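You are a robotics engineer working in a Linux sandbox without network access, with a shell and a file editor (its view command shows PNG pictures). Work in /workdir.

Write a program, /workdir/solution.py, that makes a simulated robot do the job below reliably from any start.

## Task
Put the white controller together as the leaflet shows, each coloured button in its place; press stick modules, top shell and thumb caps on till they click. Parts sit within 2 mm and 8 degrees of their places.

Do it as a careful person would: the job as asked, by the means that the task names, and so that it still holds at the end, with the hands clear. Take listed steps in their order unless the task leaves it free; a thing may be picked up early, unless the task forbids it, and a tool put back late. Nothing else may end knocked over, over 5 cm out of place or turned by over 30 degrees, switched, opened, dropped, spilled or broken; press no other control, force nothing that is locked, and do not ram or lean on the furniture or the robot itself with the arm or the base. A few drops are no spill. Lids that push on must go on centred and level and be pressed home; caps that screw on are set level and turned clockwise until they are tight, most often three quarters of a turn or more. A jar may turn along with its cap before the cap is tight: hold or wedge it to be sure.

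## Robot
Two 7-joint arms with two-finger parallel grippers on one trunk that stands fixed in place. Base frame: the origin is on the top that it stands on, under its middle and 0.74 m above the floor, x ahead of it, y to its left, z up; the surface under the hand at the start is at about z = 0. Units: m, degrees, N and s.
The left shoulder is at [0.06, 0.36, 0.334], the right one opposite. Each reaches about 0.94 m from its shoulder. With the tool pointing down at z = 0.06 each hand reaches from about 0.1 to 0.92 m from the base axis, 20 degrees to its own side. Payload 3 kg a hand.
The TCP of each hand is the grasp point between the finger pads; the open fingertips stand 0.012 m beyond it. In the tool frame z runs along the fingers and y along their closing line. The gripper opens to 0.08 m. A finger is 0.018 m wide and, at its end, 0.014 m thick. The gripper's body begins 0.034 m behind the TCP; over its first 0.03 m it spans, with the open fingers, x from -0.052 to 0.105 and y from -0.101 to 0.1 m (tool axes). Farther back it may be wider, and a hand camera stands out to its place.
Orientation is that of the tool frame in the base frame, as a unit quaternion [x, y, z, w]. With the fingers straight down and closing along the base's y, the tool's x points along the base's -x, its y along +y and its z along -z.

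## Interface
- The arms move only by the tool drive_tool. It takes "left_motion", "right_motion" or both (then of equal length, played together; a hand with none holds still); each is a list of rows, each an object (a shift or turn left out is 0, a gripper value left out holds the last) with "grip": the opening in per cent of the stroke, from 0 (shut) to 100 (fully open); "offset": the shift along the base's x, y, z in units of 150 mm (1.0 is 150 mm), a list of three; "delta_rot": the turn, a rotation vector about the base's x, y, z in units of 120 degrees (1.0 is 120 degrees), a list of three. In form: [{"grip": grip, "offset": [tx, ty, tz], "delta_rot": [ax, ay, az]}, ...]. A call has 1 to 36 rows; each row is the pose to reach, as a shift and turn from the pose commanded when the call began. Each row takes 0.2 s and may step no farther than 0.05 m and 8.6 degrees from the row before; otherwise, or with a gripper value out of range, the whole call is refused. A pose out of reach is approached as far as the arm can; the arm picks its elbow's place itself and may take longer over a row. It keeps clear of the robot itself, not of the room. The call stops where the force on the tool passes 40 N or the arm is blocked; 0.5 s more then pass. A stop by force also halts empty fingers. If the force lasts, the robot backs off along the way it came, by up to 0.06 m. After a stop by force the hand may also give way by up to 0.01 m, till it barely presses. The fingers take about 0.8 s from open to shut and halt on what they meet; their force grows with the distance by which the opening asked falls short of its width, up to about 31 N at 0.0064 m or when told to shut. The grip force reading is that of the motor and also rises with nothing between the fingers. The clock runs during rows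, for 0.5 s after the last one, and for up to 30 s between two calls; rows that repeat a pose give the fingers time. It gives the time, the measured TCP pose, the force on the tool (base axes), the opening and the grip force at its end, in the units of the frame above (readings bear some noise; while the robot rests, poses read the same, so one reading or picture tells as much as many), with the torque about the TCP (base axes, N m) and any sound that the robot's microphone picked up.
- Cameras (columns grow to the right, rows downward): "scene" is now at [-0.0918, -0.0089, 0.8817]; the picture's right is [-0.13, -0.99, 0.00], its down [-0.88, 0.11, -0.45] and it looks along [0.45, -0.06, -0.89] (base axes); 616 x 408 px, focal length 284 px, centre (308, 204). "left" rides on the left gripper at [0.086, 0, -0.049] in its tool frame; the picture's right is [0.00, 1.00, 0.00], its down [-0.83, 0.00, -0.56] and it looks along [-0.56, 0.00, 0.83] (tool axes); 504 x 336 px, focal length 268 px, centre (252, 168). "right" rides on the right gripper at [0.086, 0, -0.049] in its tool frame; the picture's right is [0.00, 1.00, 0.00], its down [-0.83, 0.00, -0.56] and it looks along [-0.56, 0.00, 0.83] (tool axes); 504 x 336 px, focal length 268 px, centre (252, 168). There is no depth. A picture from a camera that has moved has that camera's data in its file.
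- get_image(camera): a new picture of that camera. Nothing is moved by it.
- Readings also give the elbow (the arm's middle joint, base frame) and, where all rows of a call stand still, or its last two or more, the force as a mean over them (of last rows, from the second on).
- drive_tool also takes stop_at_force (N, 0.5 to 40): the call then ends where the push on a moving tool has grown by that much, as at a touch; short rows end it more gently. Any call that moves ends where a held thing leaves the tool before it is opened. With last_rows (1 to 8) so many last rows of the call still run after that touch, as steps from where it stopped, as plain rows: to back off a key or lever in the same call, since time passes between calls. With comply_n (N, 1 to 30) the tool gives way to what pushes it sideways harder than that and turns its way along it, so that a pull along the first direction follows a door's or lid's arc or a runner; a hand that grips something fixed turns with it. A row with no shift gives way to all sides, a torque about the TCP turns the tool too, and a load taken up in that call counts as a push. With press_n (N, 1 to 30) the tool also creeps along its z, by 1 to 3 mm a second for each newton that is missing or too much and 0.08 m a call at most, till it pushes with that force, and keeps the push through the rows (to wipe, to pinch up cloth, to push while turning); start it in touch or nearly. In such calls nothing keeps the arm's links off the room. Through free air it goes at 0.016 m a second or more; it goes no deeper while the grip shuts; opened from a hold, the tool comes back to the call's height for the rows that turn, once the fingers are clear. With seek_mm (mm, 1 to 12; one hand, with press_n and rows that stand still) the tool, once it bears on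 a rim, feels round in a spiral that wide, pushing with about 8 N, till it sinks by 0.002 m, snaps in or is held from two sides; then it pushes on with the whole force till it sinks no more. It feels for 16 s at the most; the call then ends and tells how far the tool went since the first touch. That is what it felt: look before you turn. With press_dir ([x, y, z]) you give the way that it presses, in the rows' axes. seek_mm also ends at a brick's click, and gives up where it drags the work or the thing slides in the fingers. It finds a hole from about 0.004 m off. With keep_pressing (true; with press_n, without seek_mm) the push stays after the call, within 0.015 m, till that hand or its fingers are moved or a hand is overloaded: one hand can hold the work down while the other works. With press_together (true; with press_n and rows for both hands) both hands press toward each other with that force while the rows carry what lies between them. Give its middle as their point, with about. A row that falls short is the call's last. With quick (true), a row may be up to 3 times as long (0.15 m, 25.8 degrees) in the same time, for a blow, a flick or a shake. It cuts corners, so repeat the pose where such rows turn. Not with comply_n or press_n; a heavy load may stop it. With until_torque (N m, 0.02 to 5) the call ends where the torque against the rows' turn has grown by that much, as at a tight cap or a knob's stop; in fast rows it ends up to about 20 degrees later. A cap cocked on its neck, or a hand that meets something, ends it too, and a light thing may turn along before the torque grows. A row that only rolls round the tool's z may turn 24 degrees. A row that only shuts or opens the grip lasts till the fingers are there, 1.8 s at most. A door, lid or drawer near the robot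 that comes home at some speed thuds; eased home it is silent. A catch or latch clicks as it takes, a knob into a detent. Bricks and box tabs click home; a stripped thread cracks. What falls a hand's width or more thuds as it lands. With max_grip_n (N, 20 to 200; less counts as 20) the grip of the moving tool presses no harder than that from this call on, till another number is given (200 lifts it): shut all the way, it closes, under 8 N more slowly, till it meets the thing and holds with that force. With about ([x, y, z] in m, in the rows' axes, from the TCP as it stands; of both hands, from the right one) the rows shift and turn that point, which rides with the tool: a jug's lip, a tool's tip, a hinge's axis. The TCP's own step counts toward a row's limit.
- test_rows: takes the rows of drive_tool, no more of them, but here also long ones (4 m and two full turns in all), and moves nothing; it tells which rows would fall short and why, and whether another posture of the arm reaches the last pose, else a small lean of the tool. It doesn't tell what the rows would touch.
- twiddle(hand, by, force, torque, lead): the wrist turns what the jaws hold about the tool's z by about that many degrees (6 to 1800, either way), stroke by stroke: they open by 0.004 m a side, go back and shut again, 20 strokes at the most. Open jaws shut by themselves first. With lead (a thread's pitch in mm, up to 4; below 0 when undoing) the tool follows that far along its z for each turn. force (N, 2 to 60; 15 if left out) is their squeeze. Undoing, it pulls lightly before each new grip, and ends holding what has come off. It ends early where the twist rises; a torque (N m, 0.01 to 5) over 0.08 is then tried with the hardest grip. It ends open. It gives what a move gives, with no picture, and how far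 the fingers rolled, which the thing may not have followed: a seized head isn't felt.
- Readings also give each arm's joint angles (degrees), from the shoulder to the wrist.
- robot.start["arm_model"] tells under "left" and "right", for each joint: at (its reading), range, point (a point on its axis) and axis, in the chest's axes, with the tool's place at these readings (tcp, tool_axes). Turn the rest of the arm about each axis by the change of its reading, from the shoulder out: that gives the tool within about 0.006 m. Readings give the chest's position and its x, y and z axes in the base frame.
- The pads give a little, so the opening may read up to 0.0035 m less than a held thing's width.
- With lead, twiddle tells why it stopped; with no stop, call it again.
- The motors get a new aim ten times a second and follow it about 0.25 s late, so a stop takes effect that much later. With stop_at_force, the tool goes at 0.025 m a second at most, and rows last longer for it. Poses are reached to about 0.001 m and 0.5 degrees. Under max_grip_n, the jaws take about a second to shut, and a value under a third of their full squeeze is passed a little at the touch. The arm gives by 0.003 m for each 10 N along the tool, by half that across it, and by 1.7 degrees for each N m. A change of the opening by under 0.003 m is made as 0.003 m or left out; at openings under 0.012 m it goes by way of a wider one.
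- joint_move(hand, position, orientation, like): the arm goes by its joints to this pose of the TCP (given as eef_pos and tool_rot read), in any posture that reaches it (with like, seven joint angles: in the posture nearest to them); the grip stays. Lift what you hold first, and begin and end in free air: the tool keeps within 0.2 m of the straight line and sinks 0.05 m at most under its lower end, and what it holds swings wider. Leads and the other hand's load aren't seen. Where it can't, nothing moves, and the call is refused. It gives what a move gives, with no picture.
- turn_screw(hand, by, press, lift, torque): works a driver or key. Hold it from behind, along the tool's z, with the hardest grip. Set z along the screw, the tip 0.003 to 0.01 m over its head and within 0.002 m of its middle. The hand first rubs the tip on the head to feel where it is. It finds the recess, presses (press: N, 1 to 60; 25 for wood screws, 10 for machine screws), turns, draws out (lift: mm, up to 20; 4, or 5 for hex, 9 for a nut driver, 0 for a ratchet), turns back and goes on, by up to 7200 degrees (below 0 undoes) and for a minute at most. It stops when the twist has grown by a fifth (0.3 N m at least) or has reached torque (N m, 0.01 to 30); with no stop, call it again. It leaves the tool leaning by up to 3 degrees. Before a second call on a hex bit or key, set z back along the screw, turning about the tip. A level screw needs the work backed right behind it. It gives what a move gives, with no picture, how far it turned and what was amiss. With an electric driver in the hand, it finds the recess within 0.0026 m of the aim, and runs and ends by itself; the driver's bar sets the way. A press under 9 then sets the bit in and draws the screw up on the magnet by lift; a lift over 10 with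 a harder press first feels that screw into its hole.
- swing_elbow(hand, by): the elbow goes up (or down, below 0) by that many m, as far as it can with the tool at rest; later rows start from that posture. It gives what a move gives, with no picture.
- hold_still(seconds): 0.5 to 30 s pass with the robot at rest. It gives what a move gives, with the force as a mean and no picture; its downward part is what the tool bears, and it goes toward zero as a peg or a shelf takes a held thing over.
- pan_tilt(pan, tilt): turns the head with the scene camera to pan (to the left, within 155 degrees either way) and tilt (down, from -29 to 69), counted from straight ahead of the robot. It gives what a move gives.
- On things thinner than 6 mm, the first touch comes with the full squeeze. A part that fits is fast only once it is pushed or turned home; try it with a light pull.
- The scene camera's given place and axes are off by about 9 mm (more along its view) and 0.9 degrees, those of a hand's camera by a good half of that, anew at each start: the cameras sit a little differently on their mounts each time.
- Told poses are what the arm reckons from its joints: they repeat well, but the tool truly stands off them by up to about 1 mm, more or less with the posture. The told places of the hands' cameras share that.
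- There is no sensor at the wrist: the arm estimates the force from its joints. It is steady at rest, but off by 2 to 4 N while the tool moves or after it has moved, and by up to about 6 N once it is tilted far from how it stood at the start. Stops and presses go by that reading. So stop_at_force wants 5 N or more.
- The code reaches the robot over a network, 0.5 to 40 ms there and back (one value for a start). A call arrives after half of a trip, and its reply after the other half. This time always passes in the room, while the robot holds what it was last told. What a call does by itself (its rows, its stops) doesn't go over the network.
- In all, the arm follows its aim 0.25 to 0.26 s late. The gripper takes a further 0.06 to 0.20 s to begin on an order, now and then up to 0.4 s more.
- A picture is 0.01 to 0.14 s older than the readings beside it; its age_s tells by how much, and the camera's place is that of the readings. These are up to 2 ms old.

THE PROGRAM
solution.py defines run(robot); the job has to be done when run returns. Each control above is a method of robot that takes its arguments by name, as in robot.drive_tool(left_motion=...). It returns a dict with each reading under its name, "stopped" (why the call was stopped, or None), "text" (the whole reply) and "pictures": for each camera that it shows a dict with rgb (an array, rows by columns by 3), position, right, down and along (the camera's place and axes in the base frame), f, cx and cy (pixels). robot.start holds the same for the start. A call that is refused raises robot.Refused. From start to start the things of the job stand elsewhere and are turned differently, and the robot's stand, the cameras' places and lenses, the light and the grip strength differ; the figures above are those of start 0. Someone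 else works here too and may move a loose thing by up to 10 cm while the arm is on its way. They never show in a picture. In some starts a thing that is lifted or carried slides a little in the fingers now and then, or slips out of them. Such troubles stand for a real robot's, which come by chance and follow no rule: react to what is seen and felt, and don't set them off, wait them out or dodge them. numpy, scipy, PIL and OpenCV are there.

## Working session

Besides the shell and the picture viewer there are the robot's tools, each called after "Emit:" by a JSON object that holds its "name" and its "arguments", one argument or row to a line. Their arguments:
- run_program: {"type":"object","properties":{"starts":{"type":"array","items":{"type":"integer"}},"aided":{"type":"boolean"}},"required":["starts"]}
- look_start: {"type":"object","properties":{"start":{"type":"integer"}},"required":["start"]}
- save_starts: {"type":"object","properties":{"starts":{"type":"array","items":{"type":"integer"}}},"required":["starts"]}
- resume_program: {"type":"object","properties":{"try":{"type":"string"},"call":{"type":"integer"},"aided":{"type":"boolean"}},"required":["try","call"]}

Start 0 reads:
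t: 0.0
left_eef_pos: [0.5869, 0.2915, 0.2941]
left_tool_rot: [0.001, 1.0, 0.0, 0.0]
left_contact_force: [0.0, 0.0, 0.0]
left_torque: [0.0, 0.0, 0.0]
left_finger_gap: 0.0799
left_gripper_force: 0.0
left_joint angles: [5.0, -0.5, 2.4, 125.0, 0.0, 55.5, 7.3]
left_elbow: [0.139, 0.3501, 0.651]
right_eef_pos: [0.5713, -0.1126, 0.3474]
right_tool_rot: [0.0, 1.0, 0.0, 0.0]
right_contact_force: [0.0, 0.0, 0.0]
right_torque: [0.0, 0.0, 0.0]
right_finger_gap: 0.0799
right_gripper_force: 0.0
right_joint angles: [21.1, 2.8, 4.8, 112.7, -0.3, 64.5, 26.0]
right_elbow: [0.149, -0.3179, 0.646]
chest position: [0.0001, -0.0, 0.334]
chest axes: [[1.0, 0.0, 0.0], [0.0, 1.0, 0.0], [0.0, 0.0, 1.0]]
head pan, tilt: [-7.4, 63.1]
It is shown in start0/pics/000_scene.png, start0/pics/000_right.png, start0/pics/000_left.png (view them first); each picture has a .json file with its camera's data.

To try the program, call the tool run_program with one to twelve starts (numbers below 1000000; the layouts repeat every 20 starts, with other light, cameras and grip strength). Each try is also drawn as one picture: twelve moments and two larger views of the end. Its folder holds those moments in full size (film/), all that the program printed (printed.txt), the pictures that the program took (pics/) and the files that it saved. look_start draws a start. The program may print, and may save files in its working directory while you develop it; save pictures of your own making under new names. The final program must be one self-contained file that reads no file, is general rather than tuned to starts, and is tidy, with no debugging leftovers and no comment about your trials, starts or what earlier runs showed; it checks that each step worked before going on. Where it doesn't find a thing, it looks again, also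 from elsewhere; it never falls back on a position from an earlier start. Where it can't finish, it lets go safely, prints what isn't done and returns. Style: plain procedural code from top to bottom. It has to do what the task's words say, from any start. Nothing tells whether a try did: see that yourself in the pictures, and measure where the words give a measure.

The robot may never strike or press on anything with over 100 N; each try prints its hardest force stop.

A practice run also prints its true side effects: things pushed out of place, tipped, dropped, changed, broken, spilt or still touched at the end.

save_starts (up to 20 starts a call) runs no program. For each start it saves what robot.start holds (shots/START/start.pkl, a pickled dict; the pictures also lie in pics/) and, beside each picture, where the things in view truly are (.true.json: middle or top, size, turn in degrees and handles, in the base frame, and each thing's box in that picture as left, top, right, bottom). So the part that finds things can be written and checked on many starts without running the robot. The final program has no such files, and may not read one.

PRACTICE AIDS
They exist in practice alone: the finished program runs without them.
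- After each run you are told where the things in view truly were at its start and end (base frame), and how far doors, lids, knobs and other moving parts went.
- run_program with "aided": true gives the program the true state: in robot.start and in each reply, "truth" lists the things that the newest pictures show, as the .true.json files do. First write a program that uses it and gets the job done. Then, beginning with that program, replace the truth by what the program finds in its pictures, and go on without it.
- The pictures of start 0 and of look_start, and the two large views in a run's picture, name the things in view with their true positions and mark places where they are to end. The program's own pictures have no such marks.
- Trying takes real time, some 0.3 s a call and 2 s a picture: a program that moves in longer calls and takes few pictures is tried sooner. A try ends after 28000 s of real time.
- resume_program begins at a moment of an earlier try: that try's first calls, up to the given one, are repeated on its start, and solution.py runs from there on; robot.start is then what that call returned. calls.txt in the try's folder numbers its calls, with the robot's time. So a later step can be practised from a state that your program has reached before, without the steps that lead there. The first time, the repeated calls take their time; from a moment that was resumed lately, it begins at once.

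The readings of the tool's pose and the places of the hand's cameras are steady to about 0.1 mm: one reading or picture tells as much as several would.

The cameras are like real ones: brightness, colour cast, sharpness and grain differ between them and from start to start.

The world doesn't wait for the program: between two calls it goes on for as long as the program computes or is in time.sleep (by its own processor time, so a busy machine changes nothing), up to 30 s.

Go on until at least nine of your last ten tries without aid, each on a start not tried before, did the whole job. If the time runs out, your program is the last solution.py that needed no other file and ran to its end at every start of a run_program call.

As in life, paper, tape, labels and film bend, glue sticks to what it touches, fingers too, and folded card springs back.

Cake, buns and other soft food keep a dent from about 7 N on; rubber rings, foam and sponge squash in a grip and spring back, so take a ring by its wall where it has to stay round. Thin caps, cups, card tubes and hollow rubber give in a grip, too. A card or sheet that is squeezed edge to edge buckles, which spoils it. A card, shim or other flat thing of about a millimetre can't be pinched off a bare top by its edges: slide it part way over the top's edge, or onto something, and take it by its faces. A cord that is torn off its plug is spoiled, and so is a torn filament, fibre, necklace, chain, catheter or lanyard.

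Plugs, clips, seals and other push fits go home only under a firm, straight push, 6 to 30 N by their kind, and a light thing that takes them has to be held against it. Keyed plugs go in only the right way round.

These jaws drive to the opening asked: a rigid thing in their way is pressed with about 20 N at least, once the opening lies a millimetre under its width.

```bash
cd /workdir; ls -laR . | head -50; cat start0/pics/*.json; nproc; free -g; python3 -c "import cv2, scipy, numpy; print(cv2.__version__, scipy.__version__, numpy.__version__)"
```

```text
.:
total 16
drwxr-xr-x  4 agent agent 4096 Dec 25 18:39 .
drwxr-xr-x 22 root  root  4096 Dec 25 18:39 ..
drwxr-xr-x  2 agent agent 4096 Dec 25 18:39 pics
drwxr-xr-x  3 agent agent 4096 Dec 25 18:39 start0

./pics:
total 8
drwxr-xr-x 2 agent agent 4096 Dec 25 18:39 .
drwxr-xr-x 4 agent agent 4096 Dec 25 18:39 ..

./start0:
total 12
drwxr-xr-x 3 agent agent 4096 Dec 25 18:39 .
drwxr-xr-x 4 agent agent 4096 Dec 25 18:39 ..
drwxr-xr-x 2 agent agent 4096 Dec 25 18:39 pics

./start0/pics:
total 860
drwxr-xr-x 2 agent agent   4096 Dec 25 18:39 .
drwxr-xr-x 3 agent agent   4096 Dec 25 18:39 ..
-rw-r--r-- 1 agent agent    194 Jan  1  1970 000_left.json
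-rw-r--r-- 1 agent agent 213792 Jan  1  1970 000_left.png
-rw-r--r-- 1 agent agent    192 Jan  1  1970 000_right.json
-rw-r--r-- 1 agent agent 267087 Jan  1  1970 000_right.png
-rw-r--r-- 1 agent agent    201 Jan  1  1970 000_scene.json
-rw-r--r-- 1 agent agent 371454 Jan  1  1970 000_scene.png
{"position": [0.5009, 0.2912, 0.3441], "right": [0.0012, 1.0, 0.0005], "down": [0.827, -0.0012, 0.5621], "along": [0.5621, -0.0003, -0.827], "f": 268.2, "cx": 252.0, "cy": 168.0, "age_s": 0.089}{"position": [0.4845, -0.1111, 0.3956], "right": [0.0, 1.0, 0.0001], "down": [0.827, -0.0001, 0.5621], "along": [0.5621, -0.0001, -0.827], "f": 268.2, "cx": 252.0, "cy": 168.0, "age_s": 0.097}{"position": [-0.0918, -0.0089, 0.8817], "right": [-0.1287, -0.9917, 0.0], "down": [-0.8843, 0.1147, -0.4526], "along": [0.4488, -0.0582, -0.8917], "f": 284.2, "cx": 308.0, "cy": 204.0, "age_s": 0.074}2
               total        used        free      shared  buff/cache   available
Mem:               3           0           3           0           0           3
Swap:              0           0           0
4.12.0 1.16.1 2.3.5
```

View /workdir/start0/pics/000_scene.png

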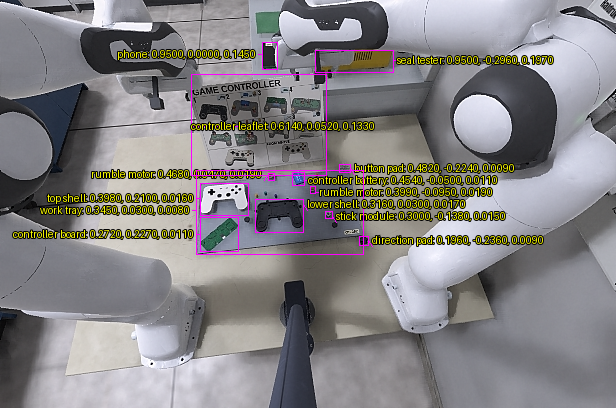

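View /workdir/start0/pics/000_right.png

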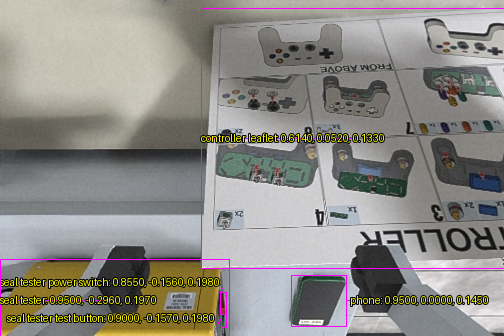

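View /workdir/start0/pics/000_left.png

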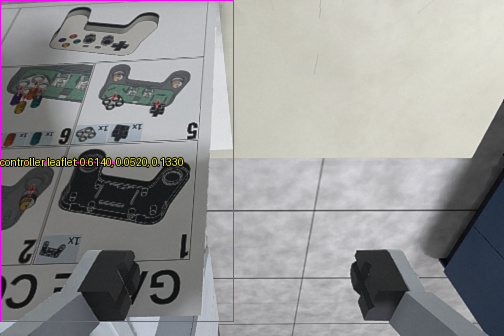

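Emit:
{"name": "save_starts", "arguments": {
  "starts": [0,1,2,3,4,5,6,7,8,9,10,11,12,13,14,15,16,17,18,19]
}}

```text
shots/0: start.pkl, pics/000_scene.true.json, pics/000_right.true.json, pics/000_left.true.json
shots/1: start.pkl, pics/000_scene.true.json, pics/000_right.true.json, pics/000_left.true.json
shots/2: start.pkl, pics/000_scene.true.json, pics/000_right.true.json, pics/000_left.true.json
shots/3: start.pkl, pics/000_scene.true.json, pics/000_right.true.json, pics/000_left.true.json
shots/4: start.pkl, pics/000_scene.true.json, pics/000_right.true.json, pics/000_left.true.json
shots/5: start.pkl, pics/000_scene.true.json, pics/000_right.true.json, pics/000_left.true.json
shots/6: start.pkl, pics/000_scene.true.json, pics/000_right.true.json, pics/000_left.true.json
shots/7: start.pkl, pics/000_scene.true.json, pics/000_right.true.json, pics/000_left.true.json
shots/8: start.pkl, pics/000_scene.true.json, pics/000_right.true.json, pics/000_left.true.json
shots/9: start.pkl, pics/000_scene.true.json, pics/000_right.true.json, pics/000_left.true.json
shots/10: start.pkl, pics/000_scene.true.json, pics/000_right.true.json, pics/000_left.true.json
shots/11: start.pkl, pics/000_scene.true.json, pics/000_right.true.json, pics/000_left.true.json
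shots/12: start.pkl, pics/000_scene.true.json, pics/000_right.true.json, pics/000_left.true.json
shots/13: start.pkl, pics/000_scene.true.json, pics/000_right.true.json, pics/000_left.true.json
shots/14: start.pkl, pics/000_scene.true.json, pics/000_right.true.json, pics/000_left.true.json
shots/15: start.pkl, pics/000_scene.true.json, pics/000_right.true.json, pics/000_left.true.json
shots/16: start.pkl, pics/000_scene.true.json, pics/000_right.true.json, pics/000_left.true.json
shots/17: start.pkl, pics/000_scene.true.json, pics/000_right.true.json, pics/000_left.true.json
shots/18: start.pkl, pics/000_scene.true.json, pics/000_right.true.json, pics/000_left.true.json
shots/19: start.pkl, pics/000_scene.true.json, pics/000_right.true.json, pics/000_left.true.json
```

Emit:
{"name": "look_start", "arguments": {
  "start": 1
}}

```text
t: 0.0
left_eef_pos: [0.5552, 0.0715, 0.2932]
left_tool_rot: [-0.001, 1.0, 0.0, 0.0]
left_contact_force: [0.0, 0.0, 0.0]
left_torque: [0.0, 0.0, 0.0]
left_finger_gap: 0.0799
left_gripper_force: 0.0
left_joint angles: [25.4, 6.5, 5.0, 116.3, -0.6, 57.2, 30.7]
left_elbow: [0.163, 0.303, 0.639]
right_eef_pos: [0.5561, -0.3927, 0.3367]
right_tool_rot: [-0.001, 1.0, 0.0, 0.0]
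right_contact_force: [0.0, 0.0, 0.0]
right_torque: [0.0, 0.0, 0.0]
right_finger_gap: 0.0799
right_gripper_force: 0.0
right_joint angles: [-3.7, -8.7, -0.1, 127.9, 0.0, 60.8, -3.8]
right_elbow: [0.0939, -0.362, 0.6589]
chest position: [-0.0002, 0.0001, 0.3341]
chest axes: [[1.0, 0.0004, 0.0], [-0.0004, 1.0, 0.0], [0.0, 0.0, 1.0]]
head pan, tilt: [-9.7, 62.2]
pictures: runs/002_start1/pics/000_scene.png, runs/002_start1/pics/000_right.png, runs/002_start1/pics/000_left.png
```

```bash
cd /workdir; ls -R shots/0 runs; for f in shots/0/pics/*.true.json; do echo $f; python3 -m json.tool --compact $f; done; python3 -c "
import pickle
d=pickle.load(open('shots/0/start.pkl','rb'))
for k,v in d.items():
    if k=='pictures':
        for c,p in v.items(): print(c,{a:(b if a!='rgb' else b.shape) for a,b in p.items()})
    else: print(k,':',v)
"
```

```text
runs:
002_start1

runs/002_start1:
pics

runs/002_start1/pics:
000_left.json
000_left.png
000_right.json
000_right.png
000_scene.json
000_scene.png

shots/0:
pics
start.pkl

shots/0/pics:
000_left.json
000_left.png
000_left.true.json
000_right.json
000_right.png
000_right.true.json
000_scene.json
000_scene.png
000_scene.true.json
shots/0/pics/000_left.true.json
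{"time_s":0.0,"things":[{"name":"rumble motor","centre":[0.468,0.047,0.019],"size":[0.02,0.02,0.024],"yaw":63.0,"tilt":0,"foot_top_z":[0.007,0.031]},{"name":"rumble motor","centre":[0.399,-0.095,0.019],"size":[0.02,0.02,0.024],"yaw":-167.0,"tilt":0,"foot_top_z":[0.007,0.031]},{"name":"controller battery","centre":[0.454,-0.05,0.011],"size":[0.046,0.03,0.008],"yaw":-166.0,"tilt":0,"foot_top_z":[0.007,0.015]},{"name":"controller board","centre":[0.272,0.227,0.011],"size":[0.126,0.046,0.007],"yaw":129.0,"tilt":0,"foot_top_z":[0.007,0.014]},{"name":"button pad","centre":[0.482,-0.224,0.009],"size":[0.04,0.04,0.006],"yaw":-94.0,"tilt":16,"foot_top_z":[-0.001,0.018]},{"name":"direction pad","centre":[0.196,-0.236,0.009],"size":[0.024,0.024,0.018],"yaw":-86.0,"tilt":0,"foot_top_z":[0.0,0.019]},{"name":"stick module","centre":[0.3,-0.138,0.015],"size":[0.016,0.016,0.022],"yaw":-66.0,"tilt":90,"foot_top_z":[0.007,0.023]},{"name":"top shell","centre":[0.398,0.21,0.016],"size":[0.158,0.103,0.019],"yaw":-90.0,"tilt":0,"foot_top_z":[0.007,0.026]},{"name":"controller leaflet","centre":[0.614,0.052,0.133],"size":[0.42,0.193,0.265],"yaw":-87.0,"tilt":0,"foot_top_z":[0.0,0.265],"box":[0,0,233,321]},{"name":"seal tester power switch","centre":[0.855,-0.156,0.198],"handles":[[0.855,-0.152,0.197]],"moves":"turns","axis":[1.0,0.0,0.0],"pivot":[0.855,-0.158,0.198],"now":-12.0,"shut_open":[-12.0,12.0]},{"name":"seal tester test button","centre":[0.9,-0.157,0.198],"handles":[[0.9,-0.154,0.198]],"moves":"slides","axis":[0.0,-1.0,0.0],"now":-0.0,"shut_open":[0.0,0.003]},{"name":"work tray","centre":[0.345,0.03,0.008],"size":[0.54,0.26,0.015],"yaw":-90.0,"tilt":0,"foot_top_z":[0.0,0.015]},{"name":"lower shell","centre":[0.316,0.03,0.017],"size":[0.158,0.103,0.02],"yaw":-90.0,"tilt":0,"foot_top_z":[0.007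,0.027]},{"name":"phone","centre":[0.95,0.0,0.145],"size":[0.072,0.148,0.009],"yaw":87.0,"tilt":0,"foot_top_z":[0.14,0.149]},{"name":"seal tester","centre":[0.95,-0.296,0.197],"size":[0.25,0.288,0.113],"yaw":-180.0,"tilt":0,"foot_top_z":[0.14,0.253]}]}
shots/0/pics/000_right.true.json
{"time_s":0.0,"things":[{"name":"rumble motor","centre":[0.468,0.047,0.019],"size":[0.02,0.02,0.024],"yaw":63.0,"tilt":0,"foot_top_z":[0.007,0.031]},{"name":"rumble motor","centre":[0.399,-0.095,0.019],"size":[0.02,0.02,0.024],"yaw":-167.0,"tilt":0,"foot_top_z":[0.007,0.031]},{"name":"controller battery","centre":[0.454,-0.05,0.011],"size":[0.046,0.03,0.008],"yaw":-166.0,"tilt":0,"foot_top_z":[0.007,0.015]},{"name":"controller board","centre":[0.272,0.227,0.011],"size":[0.126,0.046,0.007],"yaw":129.0,"tilt":0,"foot_top_z":[0.007,0.014]},{"name":"button pad","centre":[0.482,-0.224,0.009],"size":[0.04,0.04,0.006],"yaw":-94.0,"tilt":16,"foot_top_z":[-0.001,0.018]},{"name":"direction pad","centre":[0.196,-0.236,0.009],"size":[0.024,0.024,0.018],"yaw":-86.0,"tilt":0,"foot_top_z":[0.0,0.019]},{"name":"stick module","centre":[0.3,-0.138,0.015],"size":[0.016,0.016,0.022],"yaw":-66.0,"tilt":90,"foot_top_z":[0.007,0.023]},{"name":"top shell","centre":[0.398,0.21,0.016],"size":[0.158,0.103,0.019],"yaw":-90.0,"tilt":0,"foot_top_z":[0.007,0.026]},{"name":"controller leaflet","centre":[0.614,0.052,0.133],"size":[0.42,0.193,0.265],"yaw":-87.0,"tilt":0,"foot_top_z":[0.0,0.265],"box":[201,8,504,268]},{"name":"seal tester power switch","centre":[0.855,-0.156,0.198],"handles":[[0.855,-0.152,0.197]],"moves":"turns","axis":[1.0,0.0,0.0],"pivot":[0.855,-0.158,0.198],"now":-12.0,"shut_open":[-12.0,12.0],"box":[220,292,226,314]},{"name":"seal tester test button","centre":[0.9,-0.157,0.198],"handles":[[0.9,-0.154,0.198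]],"moves":"slides","axis":[0.0,-1.0,0.0],"now":-0.0,"shut_open":[0.0,0.003],"box":[221,314,226,327]},{"name":"work tray","centre":[0.345,0.03,0.008],"size":[0.54,0.26,0.015],"yaw":-90.0,"tilt":0,"foot_top_z":[0.0,0.015]},{"name":"lower shell","centre":[0.316,0.03,0.017],"size":[0.158,0.103,0.02],"yaw":-90.0,"tilt":0,"foot_top_z":[0.007,0.027]},{"name":"phone","centre":[0.95,0.0,0.145],"size":[0.072,0.148,0.009],"yaw":87.0,"tilt":0,"foot_top_z":[0.14,0.149],"box":[291,275,346,326]},{"name":"seal tester","centre":[0.95,-0.296,0.197],"size":[0.25,0.288,0.113],"yaw":-180.0,"tilt":0,"foot_top_z":[0.14,0.253],"box":[0,259,229,336]}]}
shots/0/pics/000_scene.true.json
{"time_s":0.0,"things":[{"name":"rumble motor","centre":[0.468,0.047,0.019],"size":[0.02,0.02,0.024],"yaw":63.0,"tilt":0,"foot_top_z":[0.007,0.031],"box":[268,173,274,180]},{"name":"rumble motor","centre":[0.399,-0.095,0.019],"size":[0.02,0.02,0.024],"yaw":-167.0,"tilt":0,"foot_top_z":[0.007,0.031],"box":[310,186,315,193]},{"name":"controller battery","centre":[0.454,-0.05,0.011],"size":[0.046,0.03,0.008],"yaw":-166.0,"tilt":0,"foot_top_z":[0.007,0.015],"box":[292,172,304,185]},{"name":"controller board","centre":[0.272,0.227,0.011],"size":[0.126,0.046,0.007],"yaw":129.0,"tilt":0,"foot_top_z":[0.007,0.014],"box":[200,217,238,251]},{"name":"button pad","centre":[0.482,-0.224,0.009],"size":[0.04,0.04,0.006],"yaw":-94.0,"tilt":16,"foot_top_z":[-0.001,0.018],"box":[339,164,350,172]},{"name":"direction pad","centre":[0.196,-0.236,0.009],"size":[0.024,0.024,0.018],"yaw":-86.0,"tilt":0,"foot_top_z":[0.0,0.019],"box":[359,236,368,245]},{"name":"stick module","centre":[0.3,-0.138,0.015],"size":[0.016,0.016,0.022],"yaw":-66.0,"tilt":90,"foot_top_z":[0.007,0.023],"box":[325,211,332,218]},{"name":"top shell","centre":[0.398,0.21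,0.016],"size":[0.158,0.103,0.019],"yaw":-90.0,"tilt":0,"foot_top_z":[0.007,0.026],"box":[200,183,248,215]},{"name":"controller leaflet","centre":[0.614,0.052,0.133],"size":[0.42,0.193,0.265],"yaw":-87.0,"tilt":0,"foot_top_z":[0.0,0.265],"box":[191,74,326,175]},{"name":"seal tester power switch","centre":[0.855,-0.156,0.198],"handles":[[0.855,-0.152,0.197]],"moves":"turns","axis":[1.0,0.0,0.0],"pivot":[0.855,-0.158,0.198],"now":-12.0,"shut_open":[-12.0,12.0]},{"name":"seal tester test button","centre":[0.9,-0.157,0.198],"handles":[[0.9,-0.154,0.198]],"moves":"slides","axis":[0.0,-1.0,0.0],"now":-0.0,"shut_open":[0.0,0.003]},{"name":"work tray","centre":[0.345,0.03,0.008],"size":[0.54,0.26,0.015],"yaw":-90.0,"tilt":0,"foot_top_z":[0.0,0.015],"box":[196,170,363,254]},{"name":"lower shell","centre":[0.316,0.03,0.017],"size":[0.158,0.103,0.02],"yaw":-90.0,"tilt":0,"foot_top_z":[0.007,0.027],"box":[255,199,303,232]},{"name":"phone","centre":[0.95,0.0,0.145],"size":[0.072,0.148,0.009],"yaw":87.0,"tilt":0,"foot_top_z":[0.14,0.149],"box":[262,42,277,69]},{"name":"seal tester","centre":[0.95,-0.296,0.197],"size":[0.25,0.288,0.113],"yaw":-180.0,"tilt":0,"foot_top_z":[0.14,0.253],"box":[315,50,393,72]}]}
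stopped : None
text : t: 0.0
left_eef_pos: [0.5869, 0.2915, 0.2941]
left_tool_rot: [0.001, 1.0, 0.0, 0.0]
left_contact_force: [0.0, 0.0, 0.0]
left_torque: [0.0, 0.0, 0.0]
left_finger_gap: 0.0799
left_gripper_force: 0.0
left_joint angles: [5.0, -0.5, 2.4, 125.0, 0.0, 55.5, 7.3]
left_elbow: [0.139, 0.3501, 0.651]
right_eef_pos: [0.5713, -0.1126, 0.3474]
right_tool_rot: [0.0, 1.0, 0.0, 0.0]
right_contact_force: [0.0, 0.0, 0.0]
right_torque: [0.0, 0.0, 0.0]
right_finger_gap: 0.0799
right_gripper_force: 0.0
right_joint angles: [21.1, 2.8, 4.8, 112.7, -0.3, 64.5, 26.0]
right_elbow: [0.149, -0.3179, 0.646]
chest position: [0.0001, -0.0, 0.334]
chest axes: [[1.0, 0.0, 0.0], [0.0, 1.0, 0.0], [0.0, 0.0, 1.0]]
head pan, tilt: [-7.4, 63.1]
t : 0.0
left_eef_pos : [0.5869, 0.2915, 0.2941]
left_tool_rot : [0.001, 1.0, 0.0, 0.0]
left_contact_force : [0.0, 0.0, 0.0]
left_torque : [0.0, 0.0, 0.0]
left_finger_gap : 0.0799
left_gripper_force : 0.0
left_joint angles : [5.0, -0.5, 2.4, 125.0, 0.0, 55.5, 7.3]
left_elbow : [0.139, 0.3501, 0.651]
right_eef_pos : [0.5713, -0.1126, 0.3474]
right_tool_rot : [0.0, 1.0, 0.0, 0.0]
right_contact_force : [0.0, 0.0, 0.0]
right_torque : [0.0, 0.0, 0.0]
right_finger_gap : 0.0799
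right_gripper_force : 0.0
right_joint angles : [21.1, 2.8, 4.8, 112.7, -0.3, 64.5, 26.0]
right_elbow : [0.149, -0.3179, 0.646]
chest position : [0.0001, -0.0, 0.334]
chest axes : [[1.0, 0.0, 0.0], [0.0, 1.0, 0.0], [0.0, 0.0, 1.0]]
head pan, tilt : [-7.4, 63.1]
scene {'position': array([-0.0918, -0.0089,  0.8817]), 'right': array([-0.1287, -0.9917,  0.    ]), 'down': array([-0.8843,  0.1147, -0.4526]), 'along': array([ 0.4488, -0.0582, -0.8917]), 'f': 284.2, 'cx': 308.0, 'cy': 204.0, 'age_s': 0.074, 'rgb': (408, 616, 3)}
right {'position': array([ 0.4845, -0.1111,  0.3956]), 'right': array([0.e+00, 1.e+00, 1.e-04]), 'down': array([ 8.270e-01, -1.000e-04,  5.621e-01]), 'along': array([ 5.621e-01, -1.000e-04, -8.270e-01]), 'f': 268.2, 'cx': 252.0, 'cy': 168.0, 'age_s': 0.097, 'rgb': (336, 504, 3)}
left {'position': array([0.5009, 0.2912, 0.3441]), 'right': array([1.2e-03, 1.0e+00, 5.0e-04]), 'down': array([ 0.827 , -0.0012,  0.5621]), 'along': array([ 5.621e-01, -3.000e-04, -8.270e-01]), 'f': 268.2, 'cx': 252.0, 'cy': 168.0, 'age_s': 0.089, 'rgb': (336, 504, 3)}
arm_model : {'left': {'at': [5.03, -0.47, 2.39, 124.97, 0.03, 55.49, 7.32], 'range': [[-164.0, 164.0], [-99.0, 99.0], [-164.0, 164.0], [6.0, 174.0], [-164.0, 164.0], [-33.0, 179.0], [-209.0, 119.0]], 'point': [[0.06, 0.36, 0.0], [0.06, 0.36, 0.0], [0.0574, 0.3602, 0.316], [0.1392, 0.3496, 0.3167], [0.4994, 0.3027, 0.1672], [0.4994, 0.3027, 0.1672], [0.5867, 0.2914, 0.0602]], 'axis': [[0.0, 0.0, -1.0], [0.0876, 0.9962, 0.0], [0.0081, -0.0007, -1.0], [0.1291, 0.9916, 0.0003], [-0.8172, 0.1062, 0.5665], [0.1288, 0.9917, -0.0001], [0.0, 0.0001, 1.0]], 'slides': [False, False, False, False, False, False, False], 'tcp': [0.5867, 0.2914, -0.0398], 'tool_axes': [[-1.0, 0.0014, 0.0], [0.0014, 1.0, -0.0001], [0.0, -0.0001, -1.0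]]}, 'right': {'at': [21.11, 2.81, 4.77, 112.75, -0.26, 64.45, 26.0], 'range': [[-164.0, 164.0], [-99.0, 99.0], [-164.0, 164.0], [6.0, 174.0], [-164.0, 164.0], [-33.0, 179.0], [-209.0, 119.0]], 'point': [[0.06, -0.36, 0.0], [0.06, -0.36, 0.0], [0.0744, -0.3544, 0.3157], [0.1486, -0.3184, 0.3116], [0.4921, -0.1514, 0.2205], [0.4921, -0.1514, 0.2205], [0.5712, -0.1128, 0.1135]], 'axis': [[0.0, 0.0, 1.0], [-0.3602, 0.9329, 0.0], [0.0457, 0.0176, 0.9988], [-0.4365, 0.8997, 0.0041], [0.811, 0.3954, -0.4312], [-0.4382, 0.8989, 0.0], [0.0, 0.0, -1.0]], 'slides': [False, False, False, False, False, False, False], 'tcp': [0.5712, -0.1128, 0.0135], 'tool_axes': [[-1.0, 0.0003, 0.0], [0.0002, 1.0, 0.0], [0.0, 0.0, -1.0]]}}
```

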